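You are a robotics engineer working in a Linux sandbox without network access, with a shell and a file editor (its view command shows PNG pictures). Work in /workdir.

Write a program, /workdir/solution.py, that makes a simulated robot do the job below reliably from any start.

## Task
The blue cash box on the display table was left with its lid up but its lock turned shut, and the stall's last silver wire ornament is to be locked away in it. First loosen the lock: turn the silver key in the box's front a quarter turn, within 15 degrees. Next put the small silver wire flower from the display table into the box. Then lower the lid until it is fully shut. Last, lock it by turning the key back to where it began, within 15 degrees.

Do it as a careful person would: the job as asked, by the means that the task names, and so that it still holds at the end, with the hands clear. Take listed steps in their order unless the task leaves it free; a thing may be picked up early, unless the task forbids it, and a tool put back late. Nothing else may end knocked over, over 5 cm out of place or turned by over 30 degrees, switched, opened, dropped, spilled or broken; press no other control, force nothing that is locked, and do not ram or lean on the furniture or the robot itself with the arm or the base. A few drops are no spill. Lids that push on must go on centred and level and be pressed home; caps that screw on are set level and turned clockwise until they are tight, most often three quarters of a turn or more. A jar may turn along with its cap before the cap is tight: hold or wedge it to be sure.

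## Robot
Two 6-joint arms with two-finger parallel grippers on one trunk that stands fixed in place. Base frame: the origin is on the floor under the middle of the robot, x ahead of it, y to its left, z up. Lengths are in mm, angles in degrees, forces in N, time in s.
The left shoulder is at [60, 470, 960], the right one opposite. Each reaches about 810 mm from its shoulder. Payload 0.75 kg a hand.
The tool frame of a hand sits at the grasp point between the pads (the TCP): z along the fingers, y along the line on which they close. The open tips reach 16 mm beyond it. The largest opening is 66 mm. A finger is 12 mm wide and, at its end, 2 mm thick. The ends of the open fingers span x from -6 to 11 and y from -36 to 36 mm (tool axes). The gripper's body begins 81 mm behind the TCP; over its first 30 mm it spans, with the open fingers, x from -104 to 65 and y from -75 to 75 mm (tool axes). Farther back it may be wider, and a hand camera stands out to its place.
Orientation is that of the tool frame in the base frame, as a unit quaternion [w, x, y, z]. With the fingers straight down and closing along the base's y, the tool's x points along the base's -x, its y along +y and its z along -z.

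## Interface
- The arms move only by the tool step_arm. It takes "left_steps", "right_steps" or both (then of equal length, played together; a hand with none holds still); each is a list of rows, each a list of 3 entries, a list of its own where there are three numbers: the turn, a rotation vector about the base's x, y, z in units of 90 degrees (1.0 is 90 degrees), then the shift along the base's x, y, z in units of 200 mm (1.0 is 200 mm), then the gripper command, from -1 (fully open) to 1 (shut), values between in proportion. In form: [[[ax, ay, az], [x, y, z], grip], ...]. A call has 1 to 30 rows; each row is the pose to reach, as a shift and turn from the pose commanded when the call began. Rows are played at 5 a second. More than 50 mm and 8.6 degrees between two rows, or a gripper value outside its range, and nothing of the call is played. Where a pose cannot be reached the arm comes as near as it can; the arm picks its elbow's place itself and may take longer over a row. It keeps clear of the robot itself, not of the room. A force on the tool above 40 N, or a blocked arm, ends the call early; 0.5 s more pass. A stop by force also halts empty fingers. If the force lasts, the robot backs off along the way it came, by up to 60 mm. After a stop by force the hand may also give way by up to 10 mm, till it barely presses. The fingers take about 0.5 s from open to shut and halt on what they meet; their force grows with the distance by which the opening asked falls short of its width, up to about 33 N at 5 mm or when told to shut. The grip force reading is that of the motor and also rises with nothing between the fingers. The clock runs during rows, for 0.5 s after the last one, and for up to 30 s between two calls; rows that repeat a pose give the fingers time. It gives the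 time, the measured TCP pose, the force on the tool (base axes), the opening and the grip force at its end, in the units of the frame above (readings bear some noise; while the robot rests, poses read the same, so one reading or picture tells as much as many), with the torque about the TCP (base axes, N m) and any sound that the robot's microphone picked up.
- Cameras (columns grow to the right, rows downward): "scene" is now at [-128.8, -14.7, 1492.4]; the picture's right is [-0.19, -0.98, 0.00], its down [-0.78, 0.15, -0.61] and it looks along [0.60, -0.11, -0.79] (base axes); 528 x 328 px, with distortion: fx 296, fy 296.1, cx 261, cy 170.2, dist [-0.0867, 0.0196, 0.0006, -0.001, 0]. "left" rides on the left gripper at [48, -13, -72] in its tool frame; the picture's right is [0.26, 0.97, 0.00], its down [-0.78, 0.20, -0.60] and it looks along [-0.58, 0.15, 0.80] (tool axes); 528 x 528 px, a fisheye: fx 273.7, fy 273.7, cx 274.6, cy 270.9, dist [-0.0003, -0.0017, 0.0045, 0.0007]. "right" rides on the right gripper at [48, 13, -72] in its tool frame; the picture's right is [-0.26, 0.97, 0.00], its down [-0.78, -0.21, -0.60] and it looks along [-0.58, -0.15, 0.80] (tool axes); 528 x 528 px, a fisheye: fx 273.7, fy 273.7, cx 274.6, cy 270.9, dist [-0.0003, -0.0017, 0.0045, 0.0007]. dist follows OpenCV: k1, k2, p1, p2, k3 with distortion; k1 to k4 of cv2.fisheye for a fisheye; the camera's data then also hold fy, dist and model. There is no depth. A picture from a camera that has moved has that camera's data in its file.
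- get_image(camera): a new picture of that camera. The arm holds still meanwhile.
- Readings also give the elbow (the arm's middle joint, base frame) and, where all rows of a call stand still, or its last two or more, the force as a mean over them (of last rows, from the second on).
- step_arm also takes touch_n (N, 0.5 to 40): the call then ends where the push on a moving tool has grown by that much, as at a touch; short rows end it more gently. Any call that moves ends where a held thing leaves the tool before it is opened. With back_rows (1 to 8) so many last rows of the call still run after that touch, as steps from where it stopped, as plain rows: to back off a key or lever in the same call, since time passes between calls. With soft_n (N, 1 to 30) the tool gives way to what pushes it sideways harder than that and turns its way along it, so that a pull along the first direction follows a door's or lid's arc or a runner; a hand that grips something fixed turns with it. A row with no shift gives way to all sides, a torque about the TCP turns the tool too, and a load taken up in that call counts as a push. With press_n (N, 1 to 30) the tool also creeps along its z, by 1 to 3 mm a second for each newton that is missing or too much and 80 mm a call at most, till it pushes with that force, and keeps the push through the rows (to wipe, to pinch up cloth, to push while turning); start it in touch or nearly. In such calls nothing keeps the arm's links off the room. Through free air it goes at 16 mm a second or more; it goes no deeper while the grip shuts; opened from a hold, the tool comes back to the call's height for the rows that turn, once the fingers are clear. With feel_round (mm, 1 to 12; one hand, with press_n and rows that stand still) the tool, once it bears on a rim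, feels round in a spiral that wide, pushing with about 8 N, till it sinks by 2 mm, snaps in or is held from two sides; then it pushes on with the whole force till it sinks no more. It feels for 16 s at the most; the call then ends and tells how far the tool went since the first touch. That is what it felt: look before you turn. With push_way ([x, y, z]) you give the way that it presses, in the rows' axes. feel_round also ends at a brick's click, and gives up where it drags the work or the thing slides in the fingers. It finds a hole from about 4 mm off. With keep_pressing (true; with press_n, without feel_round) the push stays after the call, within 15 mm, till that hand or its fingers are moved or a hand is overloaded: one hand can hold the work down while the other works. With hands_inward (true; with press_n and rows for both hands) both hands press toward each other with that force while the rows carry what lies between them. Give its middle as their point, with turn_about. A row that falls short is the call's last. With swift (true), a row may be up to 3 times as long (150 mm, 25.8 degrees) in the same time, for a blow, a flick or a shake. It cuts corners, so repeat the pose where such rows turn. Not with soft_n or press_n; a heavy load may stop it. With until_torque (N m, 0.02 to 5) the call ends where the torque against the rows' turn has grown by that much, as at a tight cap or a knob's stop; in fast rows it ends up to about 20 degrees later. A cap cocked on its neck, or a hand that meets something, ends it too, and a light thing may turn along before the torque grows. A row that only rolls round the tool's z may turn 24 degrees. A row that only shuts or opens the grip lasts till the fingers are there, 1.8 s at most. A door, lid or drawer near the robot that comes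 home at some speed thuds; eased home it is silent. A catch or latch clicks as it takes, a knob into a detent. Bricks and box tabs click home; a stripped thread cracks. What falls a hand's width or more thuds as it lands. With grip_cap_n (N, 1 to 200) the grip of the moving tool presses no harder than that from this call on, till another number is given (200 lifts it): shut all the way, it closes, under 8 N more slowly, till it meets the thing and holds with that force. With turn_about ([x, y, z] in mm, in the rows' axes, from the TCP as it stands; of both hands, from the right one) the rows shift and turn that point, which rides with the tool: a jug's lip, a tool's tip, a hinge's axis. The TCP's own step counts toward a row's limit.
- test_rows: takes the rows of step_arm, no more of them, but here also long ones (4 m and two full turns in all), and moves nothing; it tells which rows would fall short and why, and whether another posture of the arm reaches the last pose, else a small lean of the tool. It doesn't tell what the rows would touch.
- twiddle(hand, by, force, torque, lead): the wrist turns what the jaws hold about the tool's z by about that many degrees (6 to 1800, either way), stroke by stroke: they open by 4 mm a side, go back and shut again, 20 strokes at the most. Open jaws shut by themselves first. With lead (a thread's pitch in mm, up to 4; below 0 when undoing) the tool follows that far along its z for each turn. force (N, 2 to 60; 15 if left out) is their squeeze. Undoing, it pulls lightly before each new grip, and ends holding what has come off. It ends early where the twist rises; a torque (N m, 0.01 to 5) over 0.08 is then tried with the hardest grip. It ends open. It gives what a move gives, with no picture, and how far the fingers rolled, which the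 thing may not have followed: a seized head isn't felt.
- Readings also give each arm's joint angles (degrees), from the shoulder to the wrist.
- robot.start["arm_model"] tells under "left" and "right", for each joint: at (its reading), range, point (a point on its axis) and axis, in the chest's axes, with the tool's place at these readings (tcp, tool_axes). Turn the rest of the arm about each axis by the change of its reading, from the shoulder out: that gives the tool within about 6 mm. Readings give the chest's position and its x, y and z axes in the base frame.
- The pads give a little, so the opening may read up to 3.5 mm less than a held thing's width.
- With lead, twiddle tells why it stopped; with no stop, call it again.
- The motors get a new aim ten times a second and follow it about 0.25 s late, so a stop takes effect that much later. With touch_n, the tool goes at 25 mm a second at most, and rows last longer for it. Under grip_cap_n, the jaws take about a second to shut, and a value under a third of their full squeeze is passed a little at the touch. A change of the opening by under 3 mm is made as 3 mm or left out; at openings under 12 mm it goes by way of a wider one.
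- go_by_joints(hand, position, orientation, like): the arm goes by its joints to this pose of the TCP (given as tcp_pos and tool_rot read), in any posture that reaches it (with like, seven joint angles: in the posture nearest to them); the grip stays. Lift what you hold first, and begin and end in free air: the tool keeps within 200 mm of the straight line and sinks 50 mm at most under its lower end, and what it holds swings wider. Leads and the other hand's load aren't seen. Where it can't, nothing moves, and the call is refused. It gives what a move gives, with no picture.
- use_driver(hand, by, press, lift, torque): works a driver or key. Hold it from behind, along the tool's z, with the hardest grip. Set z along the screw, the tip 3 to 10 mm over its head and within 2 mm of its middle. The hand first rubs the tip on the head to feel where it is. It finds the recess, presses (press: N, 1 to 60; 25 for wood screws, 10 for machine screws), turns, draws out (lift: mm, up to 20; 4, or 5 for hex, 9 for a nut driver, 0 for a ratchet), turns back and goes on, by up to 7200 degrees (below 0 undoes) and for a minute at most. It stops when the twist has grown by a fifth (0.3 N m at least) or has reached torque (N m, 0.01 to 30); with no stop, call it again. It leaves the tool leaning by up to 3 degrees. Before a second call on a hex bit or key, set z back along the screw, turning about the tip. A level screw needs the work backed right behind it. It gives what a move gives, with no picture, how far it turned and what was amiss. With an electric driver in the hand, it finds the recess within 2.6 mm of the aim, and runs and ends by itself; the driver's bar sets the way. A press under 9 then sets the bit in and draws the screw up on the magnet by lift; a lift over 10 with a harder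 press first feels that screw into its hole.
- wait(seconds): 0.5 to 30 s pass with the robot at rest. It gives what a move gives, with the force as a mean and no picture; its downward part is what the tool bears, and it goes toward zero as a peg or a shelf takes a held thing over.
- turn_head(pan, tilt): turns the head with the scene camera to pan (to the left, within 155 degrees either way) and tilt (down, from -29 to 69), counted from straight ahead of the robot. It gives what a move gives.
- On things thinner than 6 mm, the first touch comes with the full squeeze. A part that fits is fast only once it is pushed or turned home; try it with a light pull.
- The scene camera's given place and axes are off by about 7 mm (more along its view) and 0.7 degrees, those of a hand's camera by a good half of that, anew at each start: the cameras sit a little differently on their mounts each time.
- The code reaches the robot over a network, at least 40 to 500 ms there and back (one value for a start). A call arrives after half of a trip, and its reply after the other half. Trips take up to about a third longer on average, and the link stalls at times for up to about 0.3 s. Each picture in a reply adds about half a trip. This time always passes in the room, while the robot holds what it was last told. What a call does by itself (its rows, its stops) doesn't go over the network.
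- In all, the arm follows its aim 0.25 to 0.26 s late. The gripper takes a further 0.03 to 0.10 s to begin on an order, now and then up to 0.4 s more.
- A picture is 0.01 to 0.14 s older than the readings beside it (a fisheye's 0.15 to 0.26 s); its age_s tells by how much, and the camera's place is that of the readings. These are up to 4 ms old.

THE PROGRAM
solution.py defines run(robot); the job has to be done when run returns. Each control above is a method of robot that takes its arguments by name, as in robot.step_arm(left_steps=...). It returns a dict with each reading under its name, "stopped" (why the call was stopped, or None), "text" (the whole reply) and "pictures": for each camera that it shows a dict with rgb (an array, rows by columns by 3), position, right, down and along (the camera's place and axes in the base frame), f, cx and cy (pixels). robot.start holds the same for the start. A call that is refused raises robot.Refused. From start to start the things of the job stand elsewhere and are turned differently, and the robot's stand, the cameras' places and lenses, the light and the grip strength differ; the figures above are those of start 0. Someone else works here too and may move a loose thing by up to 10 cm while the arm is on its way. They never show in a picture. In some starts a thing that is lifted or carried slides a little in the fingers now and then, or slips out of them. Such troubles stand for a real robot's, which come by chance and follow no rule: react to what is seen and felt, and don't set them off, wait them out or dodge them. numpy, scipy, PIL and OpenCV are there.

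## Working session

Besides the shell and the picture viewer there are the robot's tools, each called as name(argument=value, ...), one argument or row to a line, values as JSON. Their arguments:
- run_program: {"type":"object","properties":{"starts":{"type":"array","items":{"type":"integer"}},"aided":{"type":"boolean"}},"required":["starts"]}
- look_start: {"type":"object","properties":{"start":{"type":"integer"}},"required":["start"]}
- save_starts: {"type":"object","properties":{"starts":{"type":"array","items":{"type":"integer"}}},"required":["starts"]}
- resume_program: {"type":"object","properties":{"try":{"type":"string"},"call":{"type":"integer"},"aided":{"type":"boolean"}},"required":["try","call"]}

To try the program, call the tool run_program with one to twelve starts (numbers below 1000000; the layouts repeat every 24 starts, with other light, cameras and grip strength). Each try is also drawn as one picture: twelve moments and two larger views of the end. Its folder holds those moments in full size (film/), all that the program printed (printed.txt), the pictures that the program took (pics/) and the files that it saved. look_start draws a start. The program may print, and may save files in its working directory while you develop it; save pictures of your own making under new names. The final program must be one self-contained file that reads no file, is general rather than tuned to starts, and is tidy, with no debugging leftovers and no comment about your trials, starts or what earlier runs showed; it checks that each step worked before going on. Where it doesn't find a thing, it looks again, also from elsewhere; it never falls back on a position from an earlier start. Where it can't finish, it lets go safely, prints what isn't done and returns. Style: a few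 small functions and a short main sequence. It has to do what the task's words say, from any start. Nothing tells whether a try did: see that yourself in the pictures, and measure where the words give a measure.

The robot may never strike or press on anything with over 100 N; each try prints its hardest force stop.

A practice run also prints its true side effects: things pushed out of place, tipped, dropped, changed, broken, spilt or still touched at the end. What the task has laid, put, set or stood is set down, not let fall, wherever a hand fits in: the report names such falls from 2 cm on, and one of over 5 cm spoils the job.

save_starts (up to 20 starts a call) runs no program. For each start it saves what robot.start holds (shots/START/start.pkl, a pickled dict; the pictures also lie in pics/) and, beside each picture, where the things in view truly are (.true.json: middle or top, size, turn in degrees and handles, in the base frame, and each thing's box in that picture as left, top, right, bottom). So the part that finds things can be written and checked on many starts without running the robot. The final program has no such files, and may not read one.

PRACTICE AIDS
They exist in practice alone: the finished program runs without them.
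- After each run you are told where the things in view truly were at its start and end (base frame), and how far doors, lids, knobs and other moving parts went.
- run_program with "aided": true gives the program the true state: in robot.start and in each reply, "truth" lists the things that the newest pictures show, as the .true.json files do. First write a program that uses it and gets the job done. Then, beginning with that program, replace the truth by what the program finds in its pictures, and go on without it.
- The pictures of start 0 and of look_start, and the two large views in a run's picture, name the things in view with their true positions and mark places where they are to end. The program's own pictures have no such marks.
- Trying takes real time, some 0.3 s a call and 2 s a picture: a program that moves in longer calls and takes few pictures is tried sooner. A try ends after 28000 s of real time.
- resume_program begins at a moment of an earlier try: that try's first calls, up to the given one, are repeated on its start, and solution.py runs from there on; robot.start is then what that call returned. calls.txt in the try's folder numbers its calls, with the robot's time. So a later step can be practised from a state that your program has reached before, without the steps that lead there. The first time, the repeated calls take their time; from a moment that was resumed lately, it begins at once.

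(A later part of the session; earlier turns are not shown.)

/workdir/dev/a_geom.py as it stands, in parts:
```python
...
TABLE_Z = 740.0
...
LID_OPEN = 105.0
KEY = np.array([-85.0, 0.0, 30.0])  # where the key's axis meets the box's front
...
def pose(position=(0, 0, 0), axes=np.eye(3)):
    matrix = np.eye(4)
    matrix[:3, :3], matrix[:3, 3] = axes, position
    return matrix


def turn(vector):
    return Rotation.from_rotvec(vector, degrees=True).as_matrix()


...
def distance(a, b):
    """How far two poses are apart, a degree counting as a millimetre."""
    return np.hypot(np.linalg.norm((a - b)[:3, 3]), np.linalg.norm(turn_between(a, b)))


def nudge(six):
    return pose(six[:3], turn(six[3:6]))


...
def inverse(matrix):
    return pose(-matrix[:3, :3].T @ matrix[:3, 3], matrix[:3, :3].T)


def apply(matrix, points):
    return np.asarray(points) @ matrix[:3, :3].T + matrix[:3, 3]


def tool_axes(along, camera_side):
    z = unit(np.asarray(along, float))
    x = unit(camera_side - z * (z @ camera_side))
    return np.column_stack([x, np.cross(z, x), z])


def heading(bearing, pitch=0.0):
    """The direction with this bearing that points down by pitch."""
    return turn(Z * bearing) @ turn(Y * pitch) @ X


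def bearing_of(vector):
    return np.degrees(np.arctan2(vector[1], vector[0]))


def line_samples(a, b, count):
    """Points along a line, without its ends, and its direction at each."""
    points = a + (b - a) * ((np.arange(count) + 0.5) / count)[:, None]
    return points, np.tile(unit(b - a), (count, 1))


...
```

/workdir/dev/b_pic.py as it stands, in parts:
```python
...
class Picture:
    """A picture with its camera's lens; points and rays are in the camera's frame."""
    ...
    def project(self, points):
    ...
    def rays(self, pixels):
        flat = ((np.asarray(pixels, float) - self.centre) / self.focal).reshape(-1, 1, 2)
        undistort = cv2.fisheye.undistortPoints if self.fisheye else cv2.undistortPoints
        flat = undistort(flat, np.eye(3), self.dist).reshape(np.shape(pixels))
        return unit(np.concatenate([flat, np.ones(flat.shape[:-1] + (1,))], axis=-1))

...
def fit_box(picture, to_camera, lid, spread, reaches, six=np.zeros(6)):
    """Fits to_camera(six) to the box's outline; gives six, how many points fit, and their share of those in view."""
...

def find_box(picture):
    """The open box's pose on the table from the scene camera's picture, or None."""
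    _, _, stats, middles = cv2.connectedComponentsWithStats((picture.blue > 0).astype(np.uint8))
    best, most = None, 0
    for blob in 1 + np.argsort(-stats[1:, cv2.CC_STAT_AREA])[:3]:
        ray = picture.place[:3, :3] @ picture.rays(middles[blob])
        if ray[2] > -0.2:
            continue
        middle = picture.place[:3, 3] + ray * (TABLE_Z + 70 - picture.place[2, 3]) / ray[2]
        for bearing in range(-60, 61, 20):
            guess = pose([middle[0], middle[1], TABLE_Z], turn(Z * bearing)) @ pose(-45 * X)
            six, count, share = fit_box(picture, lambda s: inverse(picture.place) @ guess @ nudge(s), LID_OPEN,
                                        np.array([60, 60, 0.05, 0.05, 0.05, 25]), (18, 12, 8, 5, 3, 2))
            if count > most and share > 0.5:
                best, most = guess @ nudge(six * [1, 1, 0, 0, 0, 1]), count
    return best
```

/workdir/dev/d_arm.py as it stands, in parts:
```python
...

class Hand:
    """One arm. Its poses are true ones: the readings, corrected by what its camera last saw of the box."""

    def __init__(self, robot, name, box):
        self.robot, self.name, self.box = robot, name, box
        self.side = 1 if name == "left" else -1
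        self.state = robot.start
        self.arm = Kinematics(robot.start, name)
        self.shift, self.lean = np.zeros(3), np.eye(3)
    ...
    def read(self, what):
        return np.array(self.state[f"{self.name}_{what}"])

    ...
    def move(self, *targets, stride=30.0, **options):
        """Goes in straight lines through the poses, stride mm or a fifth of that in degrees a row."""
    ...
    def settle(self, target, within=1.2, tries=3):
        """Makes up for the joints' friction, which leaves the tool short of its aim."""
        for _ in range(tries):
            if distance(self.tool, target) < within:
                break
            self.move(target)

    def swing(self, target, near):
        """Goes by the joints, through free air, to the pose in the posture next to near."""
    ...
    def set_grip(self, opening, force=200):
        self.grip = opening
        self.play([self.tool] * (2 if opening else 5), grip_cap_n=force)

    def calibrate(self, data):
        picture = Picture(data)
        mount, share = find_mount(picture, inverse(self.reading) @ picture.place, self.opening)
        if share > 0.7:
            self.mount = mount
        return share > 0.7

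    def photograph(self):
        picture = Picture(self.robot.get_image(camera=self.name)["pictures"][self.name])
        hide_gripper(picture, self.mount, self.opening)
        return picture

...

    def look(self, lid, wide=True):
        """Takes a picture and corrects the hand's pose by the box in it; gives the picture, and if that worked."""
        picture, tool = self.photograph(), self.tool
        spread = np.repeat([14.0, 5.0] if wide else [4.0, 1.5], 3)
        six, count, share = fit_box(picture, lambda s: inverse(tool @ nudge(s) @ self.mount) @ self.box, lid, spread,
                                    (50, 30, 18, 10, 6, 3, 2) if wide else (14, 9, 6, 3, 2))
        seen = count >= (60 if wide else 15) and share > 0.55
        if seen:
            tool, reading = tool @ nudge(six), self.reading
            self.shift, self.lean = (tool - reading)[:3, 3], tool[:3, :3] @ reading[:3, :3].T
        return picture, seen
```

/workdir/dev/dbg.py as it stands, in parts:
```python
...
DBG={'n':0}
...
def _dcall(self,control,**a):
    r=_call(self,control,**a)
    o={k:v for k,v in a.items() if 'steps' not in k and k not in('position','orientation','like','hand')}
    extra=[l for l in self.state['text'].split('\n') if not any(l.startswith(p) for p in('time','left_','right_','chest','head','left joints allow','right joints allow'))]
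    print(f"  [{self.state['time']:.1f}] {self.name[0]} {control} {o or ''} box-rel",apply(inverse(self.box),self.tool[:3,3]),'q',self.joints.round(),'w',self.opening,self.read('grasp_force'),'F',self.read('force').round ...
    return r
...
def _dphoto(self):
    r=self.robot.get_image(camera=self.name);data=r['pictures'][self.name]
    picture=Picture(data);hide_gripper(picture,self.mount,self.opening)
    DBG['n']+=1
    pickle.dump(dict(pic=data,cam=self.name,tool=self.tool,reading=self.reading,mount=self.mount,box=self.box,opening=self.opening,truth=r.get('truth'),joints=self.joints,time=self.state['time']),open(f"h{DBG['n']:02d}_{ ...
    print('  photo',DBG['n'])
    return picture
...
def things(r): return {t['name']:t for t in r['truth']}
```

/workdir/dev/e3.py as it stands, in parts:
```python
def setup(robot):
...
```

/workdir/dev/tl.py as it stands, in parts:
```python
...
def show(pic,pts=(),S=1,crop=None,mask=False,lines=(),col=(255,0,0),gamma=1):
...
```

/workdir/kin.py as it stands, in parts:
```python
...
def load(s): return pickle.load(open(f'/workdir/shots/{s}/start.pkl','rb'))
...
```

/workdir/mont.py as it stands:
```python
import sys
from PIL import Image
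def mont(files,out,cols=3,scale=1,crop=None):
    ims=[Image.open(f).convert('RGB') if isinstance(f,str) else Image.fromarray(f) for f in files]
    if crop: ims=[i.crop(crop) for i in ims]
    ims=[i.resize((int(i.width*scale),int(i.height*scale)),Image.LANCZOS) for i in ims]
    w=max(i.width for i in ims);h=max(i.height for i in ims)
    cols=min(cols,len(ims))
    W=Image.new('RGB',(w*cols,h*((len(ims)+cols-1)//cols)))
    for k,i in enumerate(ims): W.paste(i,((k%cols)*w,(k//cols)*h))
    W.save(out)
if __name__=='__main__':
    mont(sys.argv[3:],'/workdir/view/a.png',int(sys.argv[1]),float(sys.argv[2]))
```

View /workdir/view/a.png

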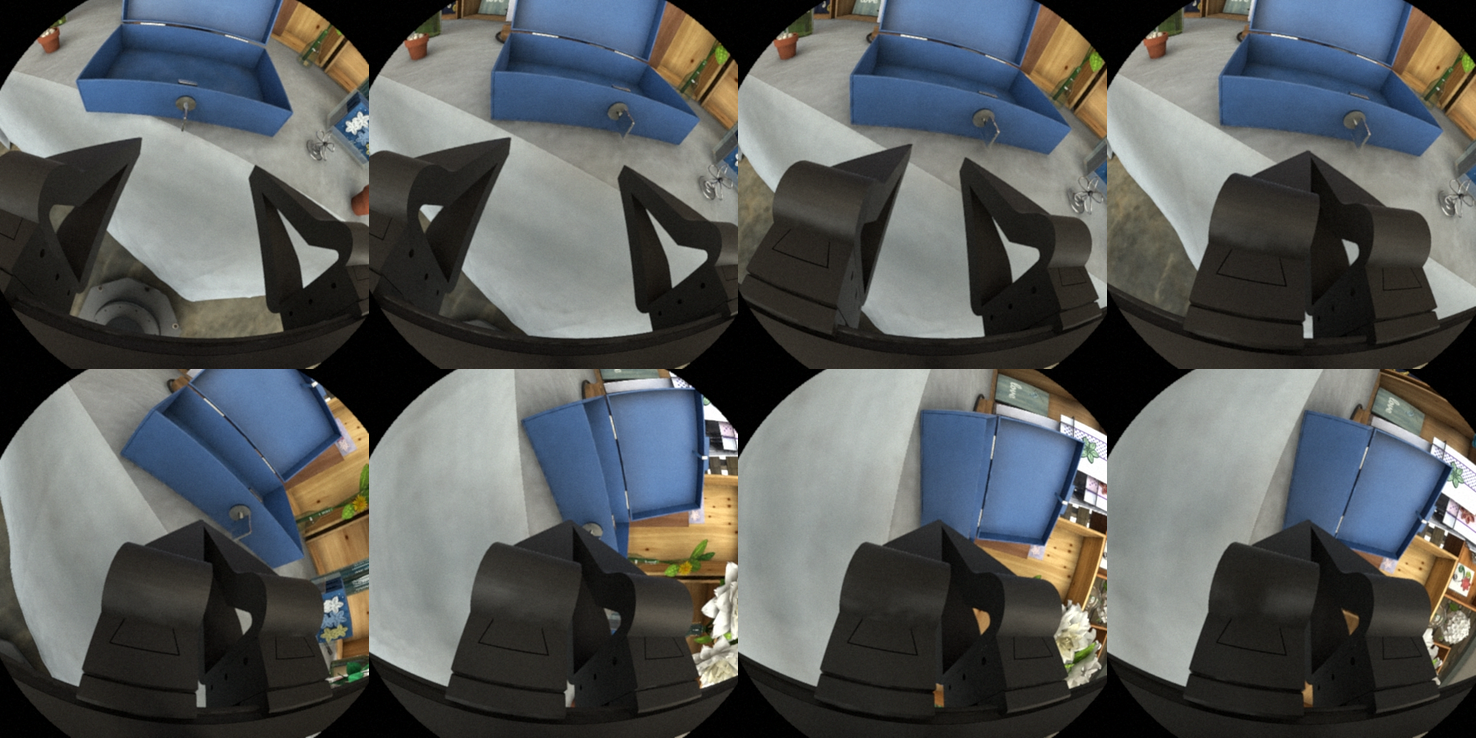

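```bash
cd /workdir; python3 - <<'E'
s=open('dev/e3.py').read()
open('dev/e0.py','w').write(s[:s.index('def run')])
E
cat > dev/e4.py <<'E'
def run(robot):
    hands,box=setup(robot)
    l,r=hands['left'],hands['right']
    r.swing(pose([330,-130,1000],tool_axes(heading(90,25),Z)),[30,10,110,60,60,40])
    for xs in (X,Y,-Y):
        l.move(pose([330,110,860],tool_axes(-Z,-xs)));l.settle(pose([330,110,860],tool_axes(-Z,-xs)))
        r.photograph();pickle.dump(l.reading,open(f"L{DBG['n']}.pkl",'wb'))
E
cat dev/a_geom.py dev/b_pic.py dev/d_arm.py dev/dbg.py dev/e0.py dev/e4.py > solution.py; sed -i 's/heading(90,25)/heading(90,0)/; s/\[330,-130,1000\]/[330,-90,960]/' solution.py
```

```text
(no output)
```

run_program(
  starts=[7],
  aided=true,
)

```text
start 7: the program ran to its end; ended at 27 s after 20 calls; force stops 0; side effects: none; picture: runs/007_start7/film.png
truly, at the start (base frame, mm): cash box key middle [502.0, 67.0, 774.0], turned to 0.0 degrees (shut 0.0, open 90.0); wire flower middle [588.0, -95.0, 762.0], turned 151.0 degrees; cash box middle [586.0, 95.0, 768.0], turned -70.0 degrees; cash box lid middle [707.0, 139.0, 874.0], turned to 105.0 degrees (shut 0.0, open 105.0)
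truly, at the end (base frame, mm): cash box key middle [502.0, 67.0, 774.0], turned to 0.0 degrees (shut 0.0, open 90.0); cash box middle [586.0, 95.0, 768.0], turned -70.0 degrees; cash box lid middle [707.0, 139.0, 874.0], turned to 105.0 degrees (shut 0.0, open 105.0); potted pink roses middle [538.0, -250.0, 814.0], turned -90.0 degrees; blue card pack middle [657.0, -220.0, 787.0], turned -98.0 degrees; potted scarlet roses middle [585.0, 409.0, 813.0], turned -90.0 degrees; blue card pack middle [675.0, -222.0, 787.0], turned -98.0 degrees; contact card bundle middle [562.0, -389.0, 773.0], turned -104.0 degrees; blue card pack middle [692.0, -225.0, 787.0], turned -98.0 degrees; right acrylic card tray middle [675.0, -222.0, 785.0], turned -98.0 degrees; business card stand middle [562.0, -389.0, 760.0], turned -104.0 degrees; picture sign middle [614.0, -402.0, 826.0], turned -104.0 degrees
truly, parts that move: cash box key turns from 0 (shut) to 90 (open) degrees: 0 at the start, 0 to 0 on the way, 0 at the end; cash box lid turns from 0 (shut) to 105 (open) degrees: 105 at the start, 105 to 105 on the way, 105 at the end
rm  box-rel [ 280.1 -297.7 1053.1] q [ 38. -15. 107.   0.  88.  38.] w 66.0 0.0 F [9. 8. 7.] M [-0.2  0.2 -0. ]  
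box [577.6  99.  740. ] 19.612463140603797
  [9.9] r go_by_joints  box-rel [-297.7  -93.7  219.8] q [ 34.  22. 126. 119.  73.  27.] w 66.0 0.1 F [5. 2. 5.] M [0.2 0.  0.3]  
  [12.6] l step_arm  box-rel [-230.5  102.3  121.9] q [53. 24. 95. -0. 60. 53.] w 66.0 0.0 F [-7. 12.  2.] M [0.3 0.3 0.1]  
  [13.4] l step_arm  box-rel [-228.8   91.7  119.4] q [53. 26. 92. -0. 61. 53.] w 66.0 0.0 F [-8. 12.  0.] M [-0.3 -0.3 -0.1]  
  [14.2] l step_arm  box-rel [-230.1   92.1  118.5] q [53. 26. 92.  0. 61. 53.] w 66.0 0.1 F [-5.  6.  0.] M [-0.3 -0.3 -0. ]  
  [15.1] l step_arm  box-rel [-230.3   92.7  118.5] q [53. 26. 92.  0. 61. 53.] w 66.0 0.1 F [-5.  6. -1.] M [-0.3 -0.3 -0.1]  
  photo 1
  [19.1] l step_arm  box-rel [-228.6   93.9  122. ] q [ 53.  27.  91.  -1.  63. 143.] w 66.0 0.0 F [-9. 12. -1.] M [-0.4 -0.2 -0. ]  
  [20.0] l step_arm  box-rel [-229.1   91.2  121.3] q [ 53.  27.  91.  -0.  62. 143.] w 66.0 0.0 F [ 3. -4.  5.] M [ 0.4  0.2 -0.1]  
  [20.9] l step_arm  box-rel [-230.1   94.2  115.8] q [ 53.  27.  93.   0.  61. 143.] w 66.0 0.0 F [ 5. -8.  3.] M [0.4 0.2 0. ]  
  [21.7] l step_arm  box-rel [-230.4   94.8  115.7] q [ 53.  27.  93.   0.  61. 143.] w 66.0 0.0 F [-1. -0. -3.] M [-0.3 -0.3  0. ]  
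  photo 2
  [23.8] l step_arm  box-rel [-229.5   96.2  116.3] q [ 53.  27.  92.  -0.  62. 175.] w 66.0 0.0 F [-3.  3. -4.] M [-0.1 -0.2 -0.1]  ['left hand out of reach, approached as far as the arm can: row 6 (row 6: joint 6 at its end (1 is at the shoulder); short by 2.0 mm and 4.0 degrees)']
  [24.7] l step_arm  box-rel [-228.7   96.7  116.5] q [ 53.  27.  92.   0.  62. 175.] w 66.0 0.0 F [-3.  4. -4.] M [-0.3 -0.3 -0.1]  ['left hand out of reach, approached as far as the arm can: row 1 (row 1: joint 6 at its end (1 is at the shoulder); short by 1.0 mm and 6.0 degrees)']
  [25.6] l step_arm  box-rel [-227.    97.2  116.6] q [ 52.  27.  92.   1.  62. 175.] w 66.0 0.1 F [-1.  2. -2.] M [-0.1  0.   0. ]  ['left hand out of reach, approached as far as the arm can: row 1 (row 1: joint 6 at its end (1 is at the shoulder); short by 1.0 mm and 5.0 degrees)']
  [26.4] l step_arm  box-rel [-226.7   97.1  116.7] q [ 52.  27.  92.   1.  62. 176.] w 66.0 0.1 F [-2.  2. -3.] M [-0.1 -0.2 -0.1]  ['left hand out of reach, approached as far as the arm can: row 1 (row 1: joint 6 at its end (1 is at the shoulder); short by 1.0 mm and 5.0 degrees)']
  photo 3
```

```bash
cd /workdir; cat > t11.py <<'E'
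for f in ['a_geom','b_pic','d_arm','tl']: exec(open(f'dev/{f}.py').read())
ims=[]
for i in (1,2,3):
    d=pickle.load(open(f'runs/007_start7/h0{i}_right.pkl','rb'));L=pickle.load(open(f'runs/007_start7/L{i}.pkl','rb'))
    p=Picture(d['pic']);C=inverse(d['tool']@d['mount'])@L
    c=[(-104,-75),(-104,75),(65,75),(65,-75),(-104,-75)]
    lines=[np.linspace(c[k]+(-81,),c[k+1]+(-81,),12) for k in range(4)]+[np.linspace((0,0,16),(0,0,-200),12)]
    ims.append(show(p,S=2,lines=[p.project(apply(C,l)) for l in lines],crop=(130,0,400,330),gamma=.6))
mont(ims,'view/a.png',3)
E
python3 t11.py
```

```text
(no output)
```

View /workdir/view/a.png

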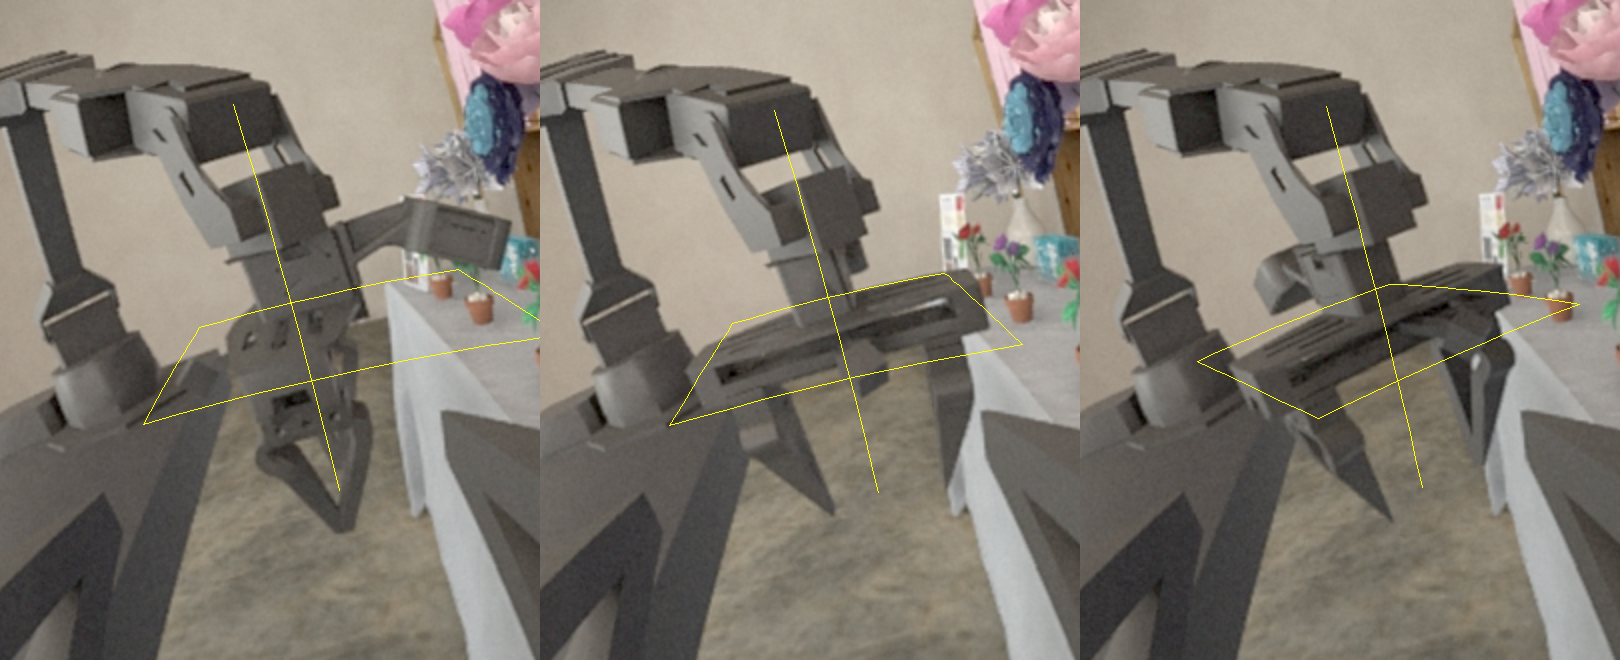

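```bash
cd /workdir; python3 - <<'E'
s=open('dev/b_pic.py').read()
s=s[:s.index('def find_box')]
s+='''def find_box(picture, lid, bearings):
    """The box's pose on the table from the scene camera's picture, or None."""
    _, _, stats, middles = cv2.connectedComponentsWithStats((picture.blue > 0).astype(np.uint8))
    paint = np.array([45.0, 0, 70]) if lid > 45 else np.array([0, 0, 50.0])  # about the middle of what shows
    best, most = None, 0
    for blob in 1 + np.argsort(-stats[1:, cv2.CC_STAT_AREA])[:3]:
        ray = picture.place[:3, :3] @ picture.rays(middles[blob])
        if ray[2] > -0.2:
            continue
        middle = on_level(picture.place[:3, 3], ray, TABLE_Z + paint[2])
        for bearing in bearings:
            guess = pose(middle, turn(Z * bearing)) @ pose(-paint)
            six, count, share = fit_box(picture, lambda s: inverse(picture.place) @ guess @ nudge(s), lid,
                                        np.array([60, 60, 0.05, 0.05, 0.05, 25]), (18, 12, 8, 5, 3, 2))
            if count > most and share > 0.55:
                best, most = guess @ nudge(six * [1, 1, 0, 0, 0, 1]), count
    return best


'''
open('dev/b_pic.py','w').write(s)
s=open('dev/a_geom.py').read()
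s=s.replace("def line_samples",'''def on_level(origin, rays, height):
    """Where rays meet the level plane at this height."""
    return origin + rays * (height - origin[2]) / rays[..., 2:]


def line_samples''')
open('dev/a_geom.py','w').write(s)
s=open('dev/d_arm.py').read()
s=s.replace('''class Hand:''','''class Box:
    """Where the cash box stands and how far its lid is open."""

    def __init__(self, robot):
        self.robot, self.pose, self.lid = robot, None, LID_OPEN

    def locate(self):
        """Looks for the box with the scene camera; tells whether it was seen."""
        picture = Picture(self.robot.get_image(camera="scene")["pictures"]["scene"])
        bearings = range(-60, 61, 20) if self.pose is None else bearing_of(self.pose[:3, 0]) + np.array([-20, 0, 20])
        found = find_box(picture, self.lid, bearings)
        if found is not None:
            self.pose = found
        return found is not None


class Hand:''')
a=s.index('    def look(self')
s=s[:a]+'''    def match_box(self, picture, spread, reaches, least):
        """The tool's pose with which the box lies right in the picture, or None."""
        tool = self.tool
        six, count, share = fit_box(picture, lambda s: inverse(tool @ nudge(s) @ self.mount) @ self.box.pose,
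                                    self.box.lid, np.repeat(spread, 3), reaches)
        return tool @ nudge(six) if count >= least and share > 0.55 else None

    def correct(self, tool):
        reading = self.reading
        self.shift, self.lean = (tool - reading)[:3, 3], tool[:3, :3] @ reading[:3, :3].T

    def look(self):
        """Corrects the hand's pose by the box in a new picture; gives the picture, or None if it shows no box.

        A large correction may mean that the box has been moved, which the scene camera decides.
        """
        picture = self.photograph()
        wide = ((14.0, 5.0), (50, 30, 18, 10, 6, 3, 2), 50)
        tool = self.match_box(picture, *wide)
        if (tool is None or distance(tool, self.tool) > 18) and self.box.locate():
            tool = self.match_box(picture, *wide)
        if tool is None:
            return None
        self.correct(tool)
        return picture


'''
open('dev/d_arm.py','w').write(s)
s=open('dev/dbg.py').read()
s=s.replace("apply(inverse(self.box),","apply(inverse(pose() if self.box.pose is None else self.box.pose),").replace("box=self.box,","box=self.box.pose,lid=self.box.lid,")
s+='''_loc=Box.locate
def _dloc(self):
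    r=_loc(self);print('  locate',r,self.pose is not None and (self.pose[:3,3],round(bearing_of(self.pose[:3,0]),1)));return r
Box.locate=_dloc
def tr(robot):
    T=things(robot.get_image(camera='scene'))
    print('TRUTH',{k[-6:]:[v[x] for x in('centre','yaw','now','tilt') if x in v][(1 if 'now' in v else 0):] for k,v in T.items() if 'box' in k or 'wire' in k})
'''
open('dev/dbg.py','w').write(s)
E
cat > dev/e0.py <<'E'
def setup(robot):
    box=Box(robot)
    hands={n:Hand(robot,n,box) for n in('left','right')}
    for n,h in hands.items(): print('mount',h.calibrate(robot.start['pictures'][n]),h.mount[:3,3])
    for n,h in hands.items(): h.move(pose([280,300*h.side,1050],tool_axes(-Z,-X)),stride=40)
    robot.turn_head(pan=0,tilt=48)
    box.locate()
    return hands,box
E
cat > dev/e3.py <<'E'
def run(robot):
    hands,box=setup(robot)
    h=hands['right']
    def kp(back,ang=0,tilt=38,yaw=0,P=29,tip=5):
        z=heading(yaw,tilt);nrm=turn(-X*ang)@Y
        return box.pose@pose(KEY-P*X,tool_axes(z,np.cross(z,nrm)))@pose(-(16-tip+back)*Z)
    h.swing(kp(80),[50,50,80,-100,50,-30])
    h.look()
    h.move(kp(30));h.settle(kp(30));h.look();h.settle(kp(30))
    h.grip=24
    h.move(kp(0),stride=15);h.settle(kp(0));h.look();h.settle(kp(0))
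    tr(robot)
    for F,angs in ((15,(30,30,30,10,10)),(15,(-20,-30,-30,-30,-10))):
        h.set_grip(0,F);h.look();tr(robot)
        for a in angs:
            h.move(h.tool@pose(axes=turn(-Z*a)),until_torque=0.4);tr(robot)
        h.look()
        h.set_grip(24);tr(robot);h.look()
    h.move(h.tool@pose(-40*Z));h.look();tr(robot)
E
cat > mk.sh <<'E'
cat dev/a_geom.py dev/b_pic.py dev/d_arm.py dev/dbg.py dev/e0.py dev/$1.py > solution.py
E
sh mk.sh e3
```

```text
(no output)
```

run_program(
  starts=[2],
  aided=true,
)

```text
start 2: the program ran to its end; ended at 62 s after 59 calls; force stops 0; side effects: none; picture: runs/008_start2/film.png
truly, at the start (base frame, mm): cash box key middle [502.0, 67.0, 774.0], turned to 0.0 degrees (shut 0.0, open 90.0); wire flower middle [587.0, -133.0, 762.0], turned 22.0 degrees; cash box middle [586.0, 95.0, 768.0], turned -70.0 degrees; cash box lid middle [707.0, 139.0, 874.0], turned to 105.0 degrees (shut 0.0, open 105.0); potted pink roses middle [538.0, -250.0, 814.0], turned -90.0 degrees
truly, at the end (base frame, mm): cash box key middle [551.0, 12.0, 774.0], turned to 0.0 degrees (shut 0.0, open 90.0); wire flower middle [587.0, -133.0, 762.0], turned 22.0 degrees; cash box middle [630.0, 52.0, 768.0], turned -62.0 degrees; cash box lid middle [744.0, 113.0, 874.0], turned to 105.0 degrees (shut 0.0, open 105.0); potted pink roses middle [538.0, -250.0, 814.0], turned -90.0 degrees; blue card pack middle [657.0, -220.0, 787.0], turned -98.0 degrees; blue card pack middle [675.0, -222.0, 787.0], turned -98.0 degrees; right acrylic card tray middle [675.0, -222.0, 785.0], turned -98.0 degrees; blue card pack middle [692.0, -225.0, 787.0], turned -98.0 degrees; contact card bundle middle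 [562.0, -389.0, 773.0], turned -104.0 degrees; picture sign middle [614.0, -402.0, 826.0], turned -104.0 degrees; ribbed blue vase middle [800.0, -256.0, 863.0], turned -90.0 degrees; potted scarlet roses middle [585.0, 409.0, 813.0], turned -90.0 degrees; teal flower card middle [799.0, 231.0, 867.0], turned -90.0 degrees; slim clear vase middle [910.0, -109.0, 797.0], turned -90.0 degrees; yellow daisy sprig middle [898.0, -94.0, 897.0], turned -89.0 degrees
truly, parts that move: cash box key turns from 0 (shut) to 90 (open) degrees: 0 at the start, 0 to 90 on the way, 0 at the end; cash box lid turns from 0 (shut) to 105 (open) degrees: 105 at the start, 105 to 105 on the way, 105 at the end
rel [-126.2    0.7   41.1] q [  49.   51.   81.  -96.   14. -175.] w 10.8 16.2 F [2. 1. 4.] M [0.5 0.2 0.2]  
  photo 7
    fit [-0.3  0.9 -0.4  0.3  0.2  0.1] 53 0.76
TRUTH {'ox key': [90.0], 'flower': [[587.0, -133.0, 762.0], 22.0, 0], 'sh box': [[626.0, 48.0, 768.0], -61.0, 0], 'ox lid': [105.0]}
  [46.9] r step_arm {'until_torque': 0.4} box-rel [-126.5    1.6   41.8] q [  50.   51.   81.  -98.   14. -155.] w 7.5 14.1 F [-2. -1.  6.] M [-0.  -0.1  0. ]  
TRUTH {'ox key': [85.7], 'flower': [[587.0, -133.0, 762.0], 22.0, 0], 'sh box': [[627.0, 49.0, 768.0], -61.0, 0], 'ox lid': [105.0]}
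  [49.5] r step_arm {'until_torque': 0.4} box-rel [-127.5    2.9   41.2] q [  50.   51.   81.  -98.   14. -125.] w 7.0 29.2 F [-4. -4.  9.] M [ 0.1 -0.2  0.3]  
TRUTH {'ox key': [59.7], 'flower': [[587.0, -133.0, 762.0], 22.0, 0], 'sh box': [[628.0, 50.0, 768.0], -61.0, 0], 'ox lid': [105.0]}
  [51.8] r step_arm {'until_torque': 0.4} box-rel [-128.1    4.4   41.2] q [ 50.  51.  81. -96.  15. -96.] w 4.8 12.7 F [-6. -4.  8.] M [ 0.  -0.3  0. ]  
TRUTH {'ox key': [28.5], 'flower': [[587.0, -133.0, 762.0], 22.0, 0], 'sh box': [[629.0, 52.0, 768.0], -62.0, 0], 'ox lid': [105.0]}
  [54.0] r step_arm {'until_torque': 0.4} box-rel [-127.9    5.3   41.1] q [ 50.  51.  81. -97.  15. -66.] w 3.0 15.4 F [-1.  1.  5.] M [-0.1  0.2  0.2]  ['heard: click']
TRUTH {'ox key': [-0.0], 'flower': [[587.0, -133.0, 762.0], 22.0, 0], 'sh box': [[630.0, 52.0, 768.0], -62.0, 0], 'ox lid': [105.0]}
  [55.9] r step_arm {'until_torque': 0.4} box-rel [-128.5    6.2   40.2] q [ 50.  51.  81. -96.  15. -56.] w 4.5 16.6 F [-3. -0.  6.] M [-0.3 -0.3 -0.2]  
TRUTH {'ox key': [-0.0], 'flower': [[587.0, -133.0, 762.0], 22.0, 0], 'sh box': [[630.0, 52.0, 768.0], -62.0, 0], 'ox lid': [105.0]}
  photo 8
    fit [-2.4  7.2 -1.2  0.6  1.3 -0.7] 102 0.65
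  [58.9] r step_arm {'grip_cap_n': 200} box-rel [-131.8    0.    38.1] q [ 50.  51.  81. -96.  15. -57.] w 24.0 0.1 F [0. 2. 0.] M [-0.1 -0.2 -0.3]  
TRUTH {'ox key': [0.0], 'flower': [[587.0, -133.0, 762.0], 22.0, 0], 'sh box': [[630.0, 52.0, 768.0], -62.0, 0], 'ox lid': [105.0]}
  photo 9
    fit [-0.2  0.2  0.2  0.  -0.   0.1] 111 0.7
  [60.7] r step_arm  box-rel [-166.5   -9.2   37.6] q [  51.   46.   90. -102.   16.  -49.] w 24.0 0.1 F [ 10.  10. -10.] M [0.2 0.4 0.3]  
  photo 10
    fit [-0.4  0.8 -0.3  0.   0.5 -0.4] 104 0.67
TRUTH {'ox key': [0.0], 'flower': [[587.0, -133.0, 762.0], 22.0, 0], 'sh box': [[630.0, 52.0, 768.0], -62.0, 0], 'ox lid': [105.0]}
```

```bash
cd /workdir; sed -n 5,48p runs/008_start2/printed.txt | sed "s/'flower.*'sh box'//" | cut -c1-260;  cd runs/008_start2/pics; python3 /workdir/mont.py 4 0.75 $(ls *right.png | sed -n '3,5p;8,11p') $(ls *scene.png | sed -n 8p)
```

```text
  locate True (array([590.3,  88.1, 740. ]), np.float64(19.8))
  [10.0] r go_by_joints  box-rel [-189.    -6.6   77. ] q [ 65.  45.  85. -75.  36. -75.] w 66.0 0.1 F [ -7. -14.   5.] M [-0.1 -0.1 -0.4]  
  photo 1
    fit [ -3.9 -66.   -7.7  -6.6   1.4   5. ] 129 0.8
  locate True (array([629.6,  40.5, 740. ]), np.float64(29.5))
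    fit [ 5.3 26.   4.6  1.1  1.4 -1. ] 130 0.8
  [12.9] r step_arm  box-rel [-148.4    4.    54.9] q [ 53.  47.  85. -90.  19. -74.] w 66.0 0.1 F [ -8. -10.   8.] M [-0.1 -0.1 -0.3]  
  [13.8] r step_arm  box-rel [-145.2    0.7   55.6] q [ 53.  47.  84. -88.  18. -75.] w 66.0 0.0 F [-10. -12.   7.] M [-0.1 -0.2 -0.1]  
  [14.7] r step_arm  box-rel [-144.9   -1.    55.3] q [ 53.  47.  84. -88.  19. -75.] w 66.0 0.0 F [ -8. -12.   7.] M [0.2 0.2 0.3]  
  [15.6] r step_arm  box-rel [-144.8    0.1   55.5] q [ 53.  47.  84. -89.  19. -75.] w 66.0 0.0 F [-1. -3.  5.] M [0.2 0.3 0.3]  
  photo 2
    fit [ -0.5 -17.8  -0.4  -1.2  -0.6   1.5] 120 0.81
  [17.0] r step_arm  box-rel [-149.3    1.6   43. ] q [ 51.  47.  87. -99.  16. -67.] w 66.0 0.1 F [ 8. 10. -7.] M [-0.1 -0.1 -0.3]  
  [17.9] r step_arm  box-rel [-148.1   -0.6   46. ] q [  51.   47.   87. -101.   16.  -65.] w 66.0 0.0 F [  9.  13. -12.] M [-0.1 -0.2 -0.3]  
  [18.8] r step_arm  box-rel [-148.3   -1.    52.3] q [ 51.  46.  87. -97.  16. -70.] w 66.0 0.0 F [ 1.  4. -9.] M [-0.1 -0.3 -0.2]  
  [19.9] r step_arm  box-rel [-119.2    1.5   60.4] q [ 50.  49.  81. -96.  15. -71.] w 24.0 0.0 F [-11. -10.   8.] M [-0.2 -0.3 -0.2]  
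  [20.8] r step_arm  box-rel [-121.7    0.    37. ] q [ 50.  52.  79. -93.  15. -74.] w 24.0 0.1 F [-10. -10.   8.] M [-0.   0.   0.1]  
  photo 3
    fit [-0.1 -0.5  0.2  0.1 -0.3  0.1] 112 0.73
  [22.1] r step_arm  box-rel [-120.1   -1.4   38.5] q [ 50.  52.  79. -95.  16. -72.] w 24.0 0.0 F [-2. -5.  6.] M [0.1 0.3 0.2]  
  [23.1] r step_arm  box-rel [-120.9    0.5   38.3] q [ 50.  52.  79. -96.  16. -71.] w 24.0 0.0 F [4. 2. 3.] M [0.2 0.3 0.3]  
  [24.0] r step_arm  box-rel [-122.8    0.8   35.7] q [ 50.  52.  80. -95.  16. -73.] w 24.0 0.1 F [2. 2. 1.] M [-0.1 -0.2 -0.2]  
TRUTH {'ox key': [0.0], : [[626.0, 48.0, 768.0], -61.0, 0], 'ox lid': [105.0]}
  [27.1] r step_arm {'grip_cap_n': 15} box-rel [-123.7    0.3   34.3] q [ 50.  52.  80. -96.  16. -72.] w 2.2 16.5 F [4. 2. 2.] M [0.  0.2 0.1]  
  photo 4
    fit [ 0.1  1.   0.1  0.2  0.1 -0.2] 118 0.77
TRUTH {'ox key': [0.5], : [[626.0, 48.0, 768.0], -61.0, 0], 'ox lid': [105.0]}
  [29.8] r step_arm {'until_torque': 0.4} box-rel [-123.1   -2.8   34.9] q [  50.   52.   80.  -94.   16. -102.] w 6.0 16.6 F [ 0. -1.  1.] M [-0.  -0.3 -0.5]  
TRUTH {'ox key': [30.6], : [[626.0, 48.0, 768.0], -61.0, 0], 'ox lid': [105.0]}
  [32.1] r step_arm {'until_torque': 0.4} box-rel [-122.6   -5.6   35.5] q [  49.   52.   80.  -93.   15. -134.] w 9.5 17.3 F [-2. -4.  6.] M [ 0.2 -0.3 -0.2]  
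TRUTH {'ox key': [61.0], : [[626.0, 48.0, 768.0], -61.0, 0], 'ox lid': [105.0]}
  [35.3] r step_arm {'until_torque': 0.4} box-rel [-121.1   -6.4   38.2] q [  49.   52.   80.  -90.   15. -167.] w 10.5 16.3 F [ 1. -0.  4.] M [ 0.  -0.4 -0.4]  ['heard: click']
TRUTH {'ox key': [89.5], : [[626.0, 48.0, 768.0], -61.0, 0], 'ox lid': [105.0]}
  [37.3] r step_arm {'until_torque': 0.4} box-rel [-121.2   -5.9   38.5] q [  49.   51.   80.  -93.   15. -174.] w 11.8 16.3 F [3. 1. 4.] M [0.4 0.  0. ]  
TRUTH {'ox key': [90.0], : [[626.0, 48.0, 768.0], -61.0, 0], 'ox lid': [105.0]}
  [39.2] r step_arm {'until_torque': 0.4} box-rel [-121.5   -5.5   38.9] q [  49.   51.   80.  -97.   15. -174.] w 12.5 17.7 F [6. 3. 3.] M [ 0.5 -0.1 -0.3]  ['right hand out of reach, approached as far as the arm can: row 2 (row 2: joint 6 at its end (1 is at
TRUTH {'ox key': [90.0], : [[626.0, 48.0, 768.0], -61.0, 0], 'ox lid': [105.0]}
  photo 5
    fit [ 1.7  0.8 -2.9  1.3  0.8  0. ] 53 0.82
  [41.1] r step_arm {'grip_cap_n': 200} box-rel [-126.6   -0.5   38.7] q [  49.   51.   80.  -96.   15. -176.] w 24.5 0.0 F [2. 1. 1.] M [-0.1 -0.2 -0.1]  
TRUTH {'ox key': [90.0], : [[626.0, 48.0, 768.0], -61.0, 0], 'ox lid': [105.0]}
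  photo 6
    fit [ 0.4 -0.3 -0.  -0.1 -0.1 -0.1] 59 0.73
  [44.7] r step_arm {'grip_cap_n': 15} box-rel [-126.2    0.7   41.1] q [  49.   51.   81.  -96.   14. -175.] w 10.8 16.2 F [2. 1. 4.] M [0.5 0.2 0.2]  
```

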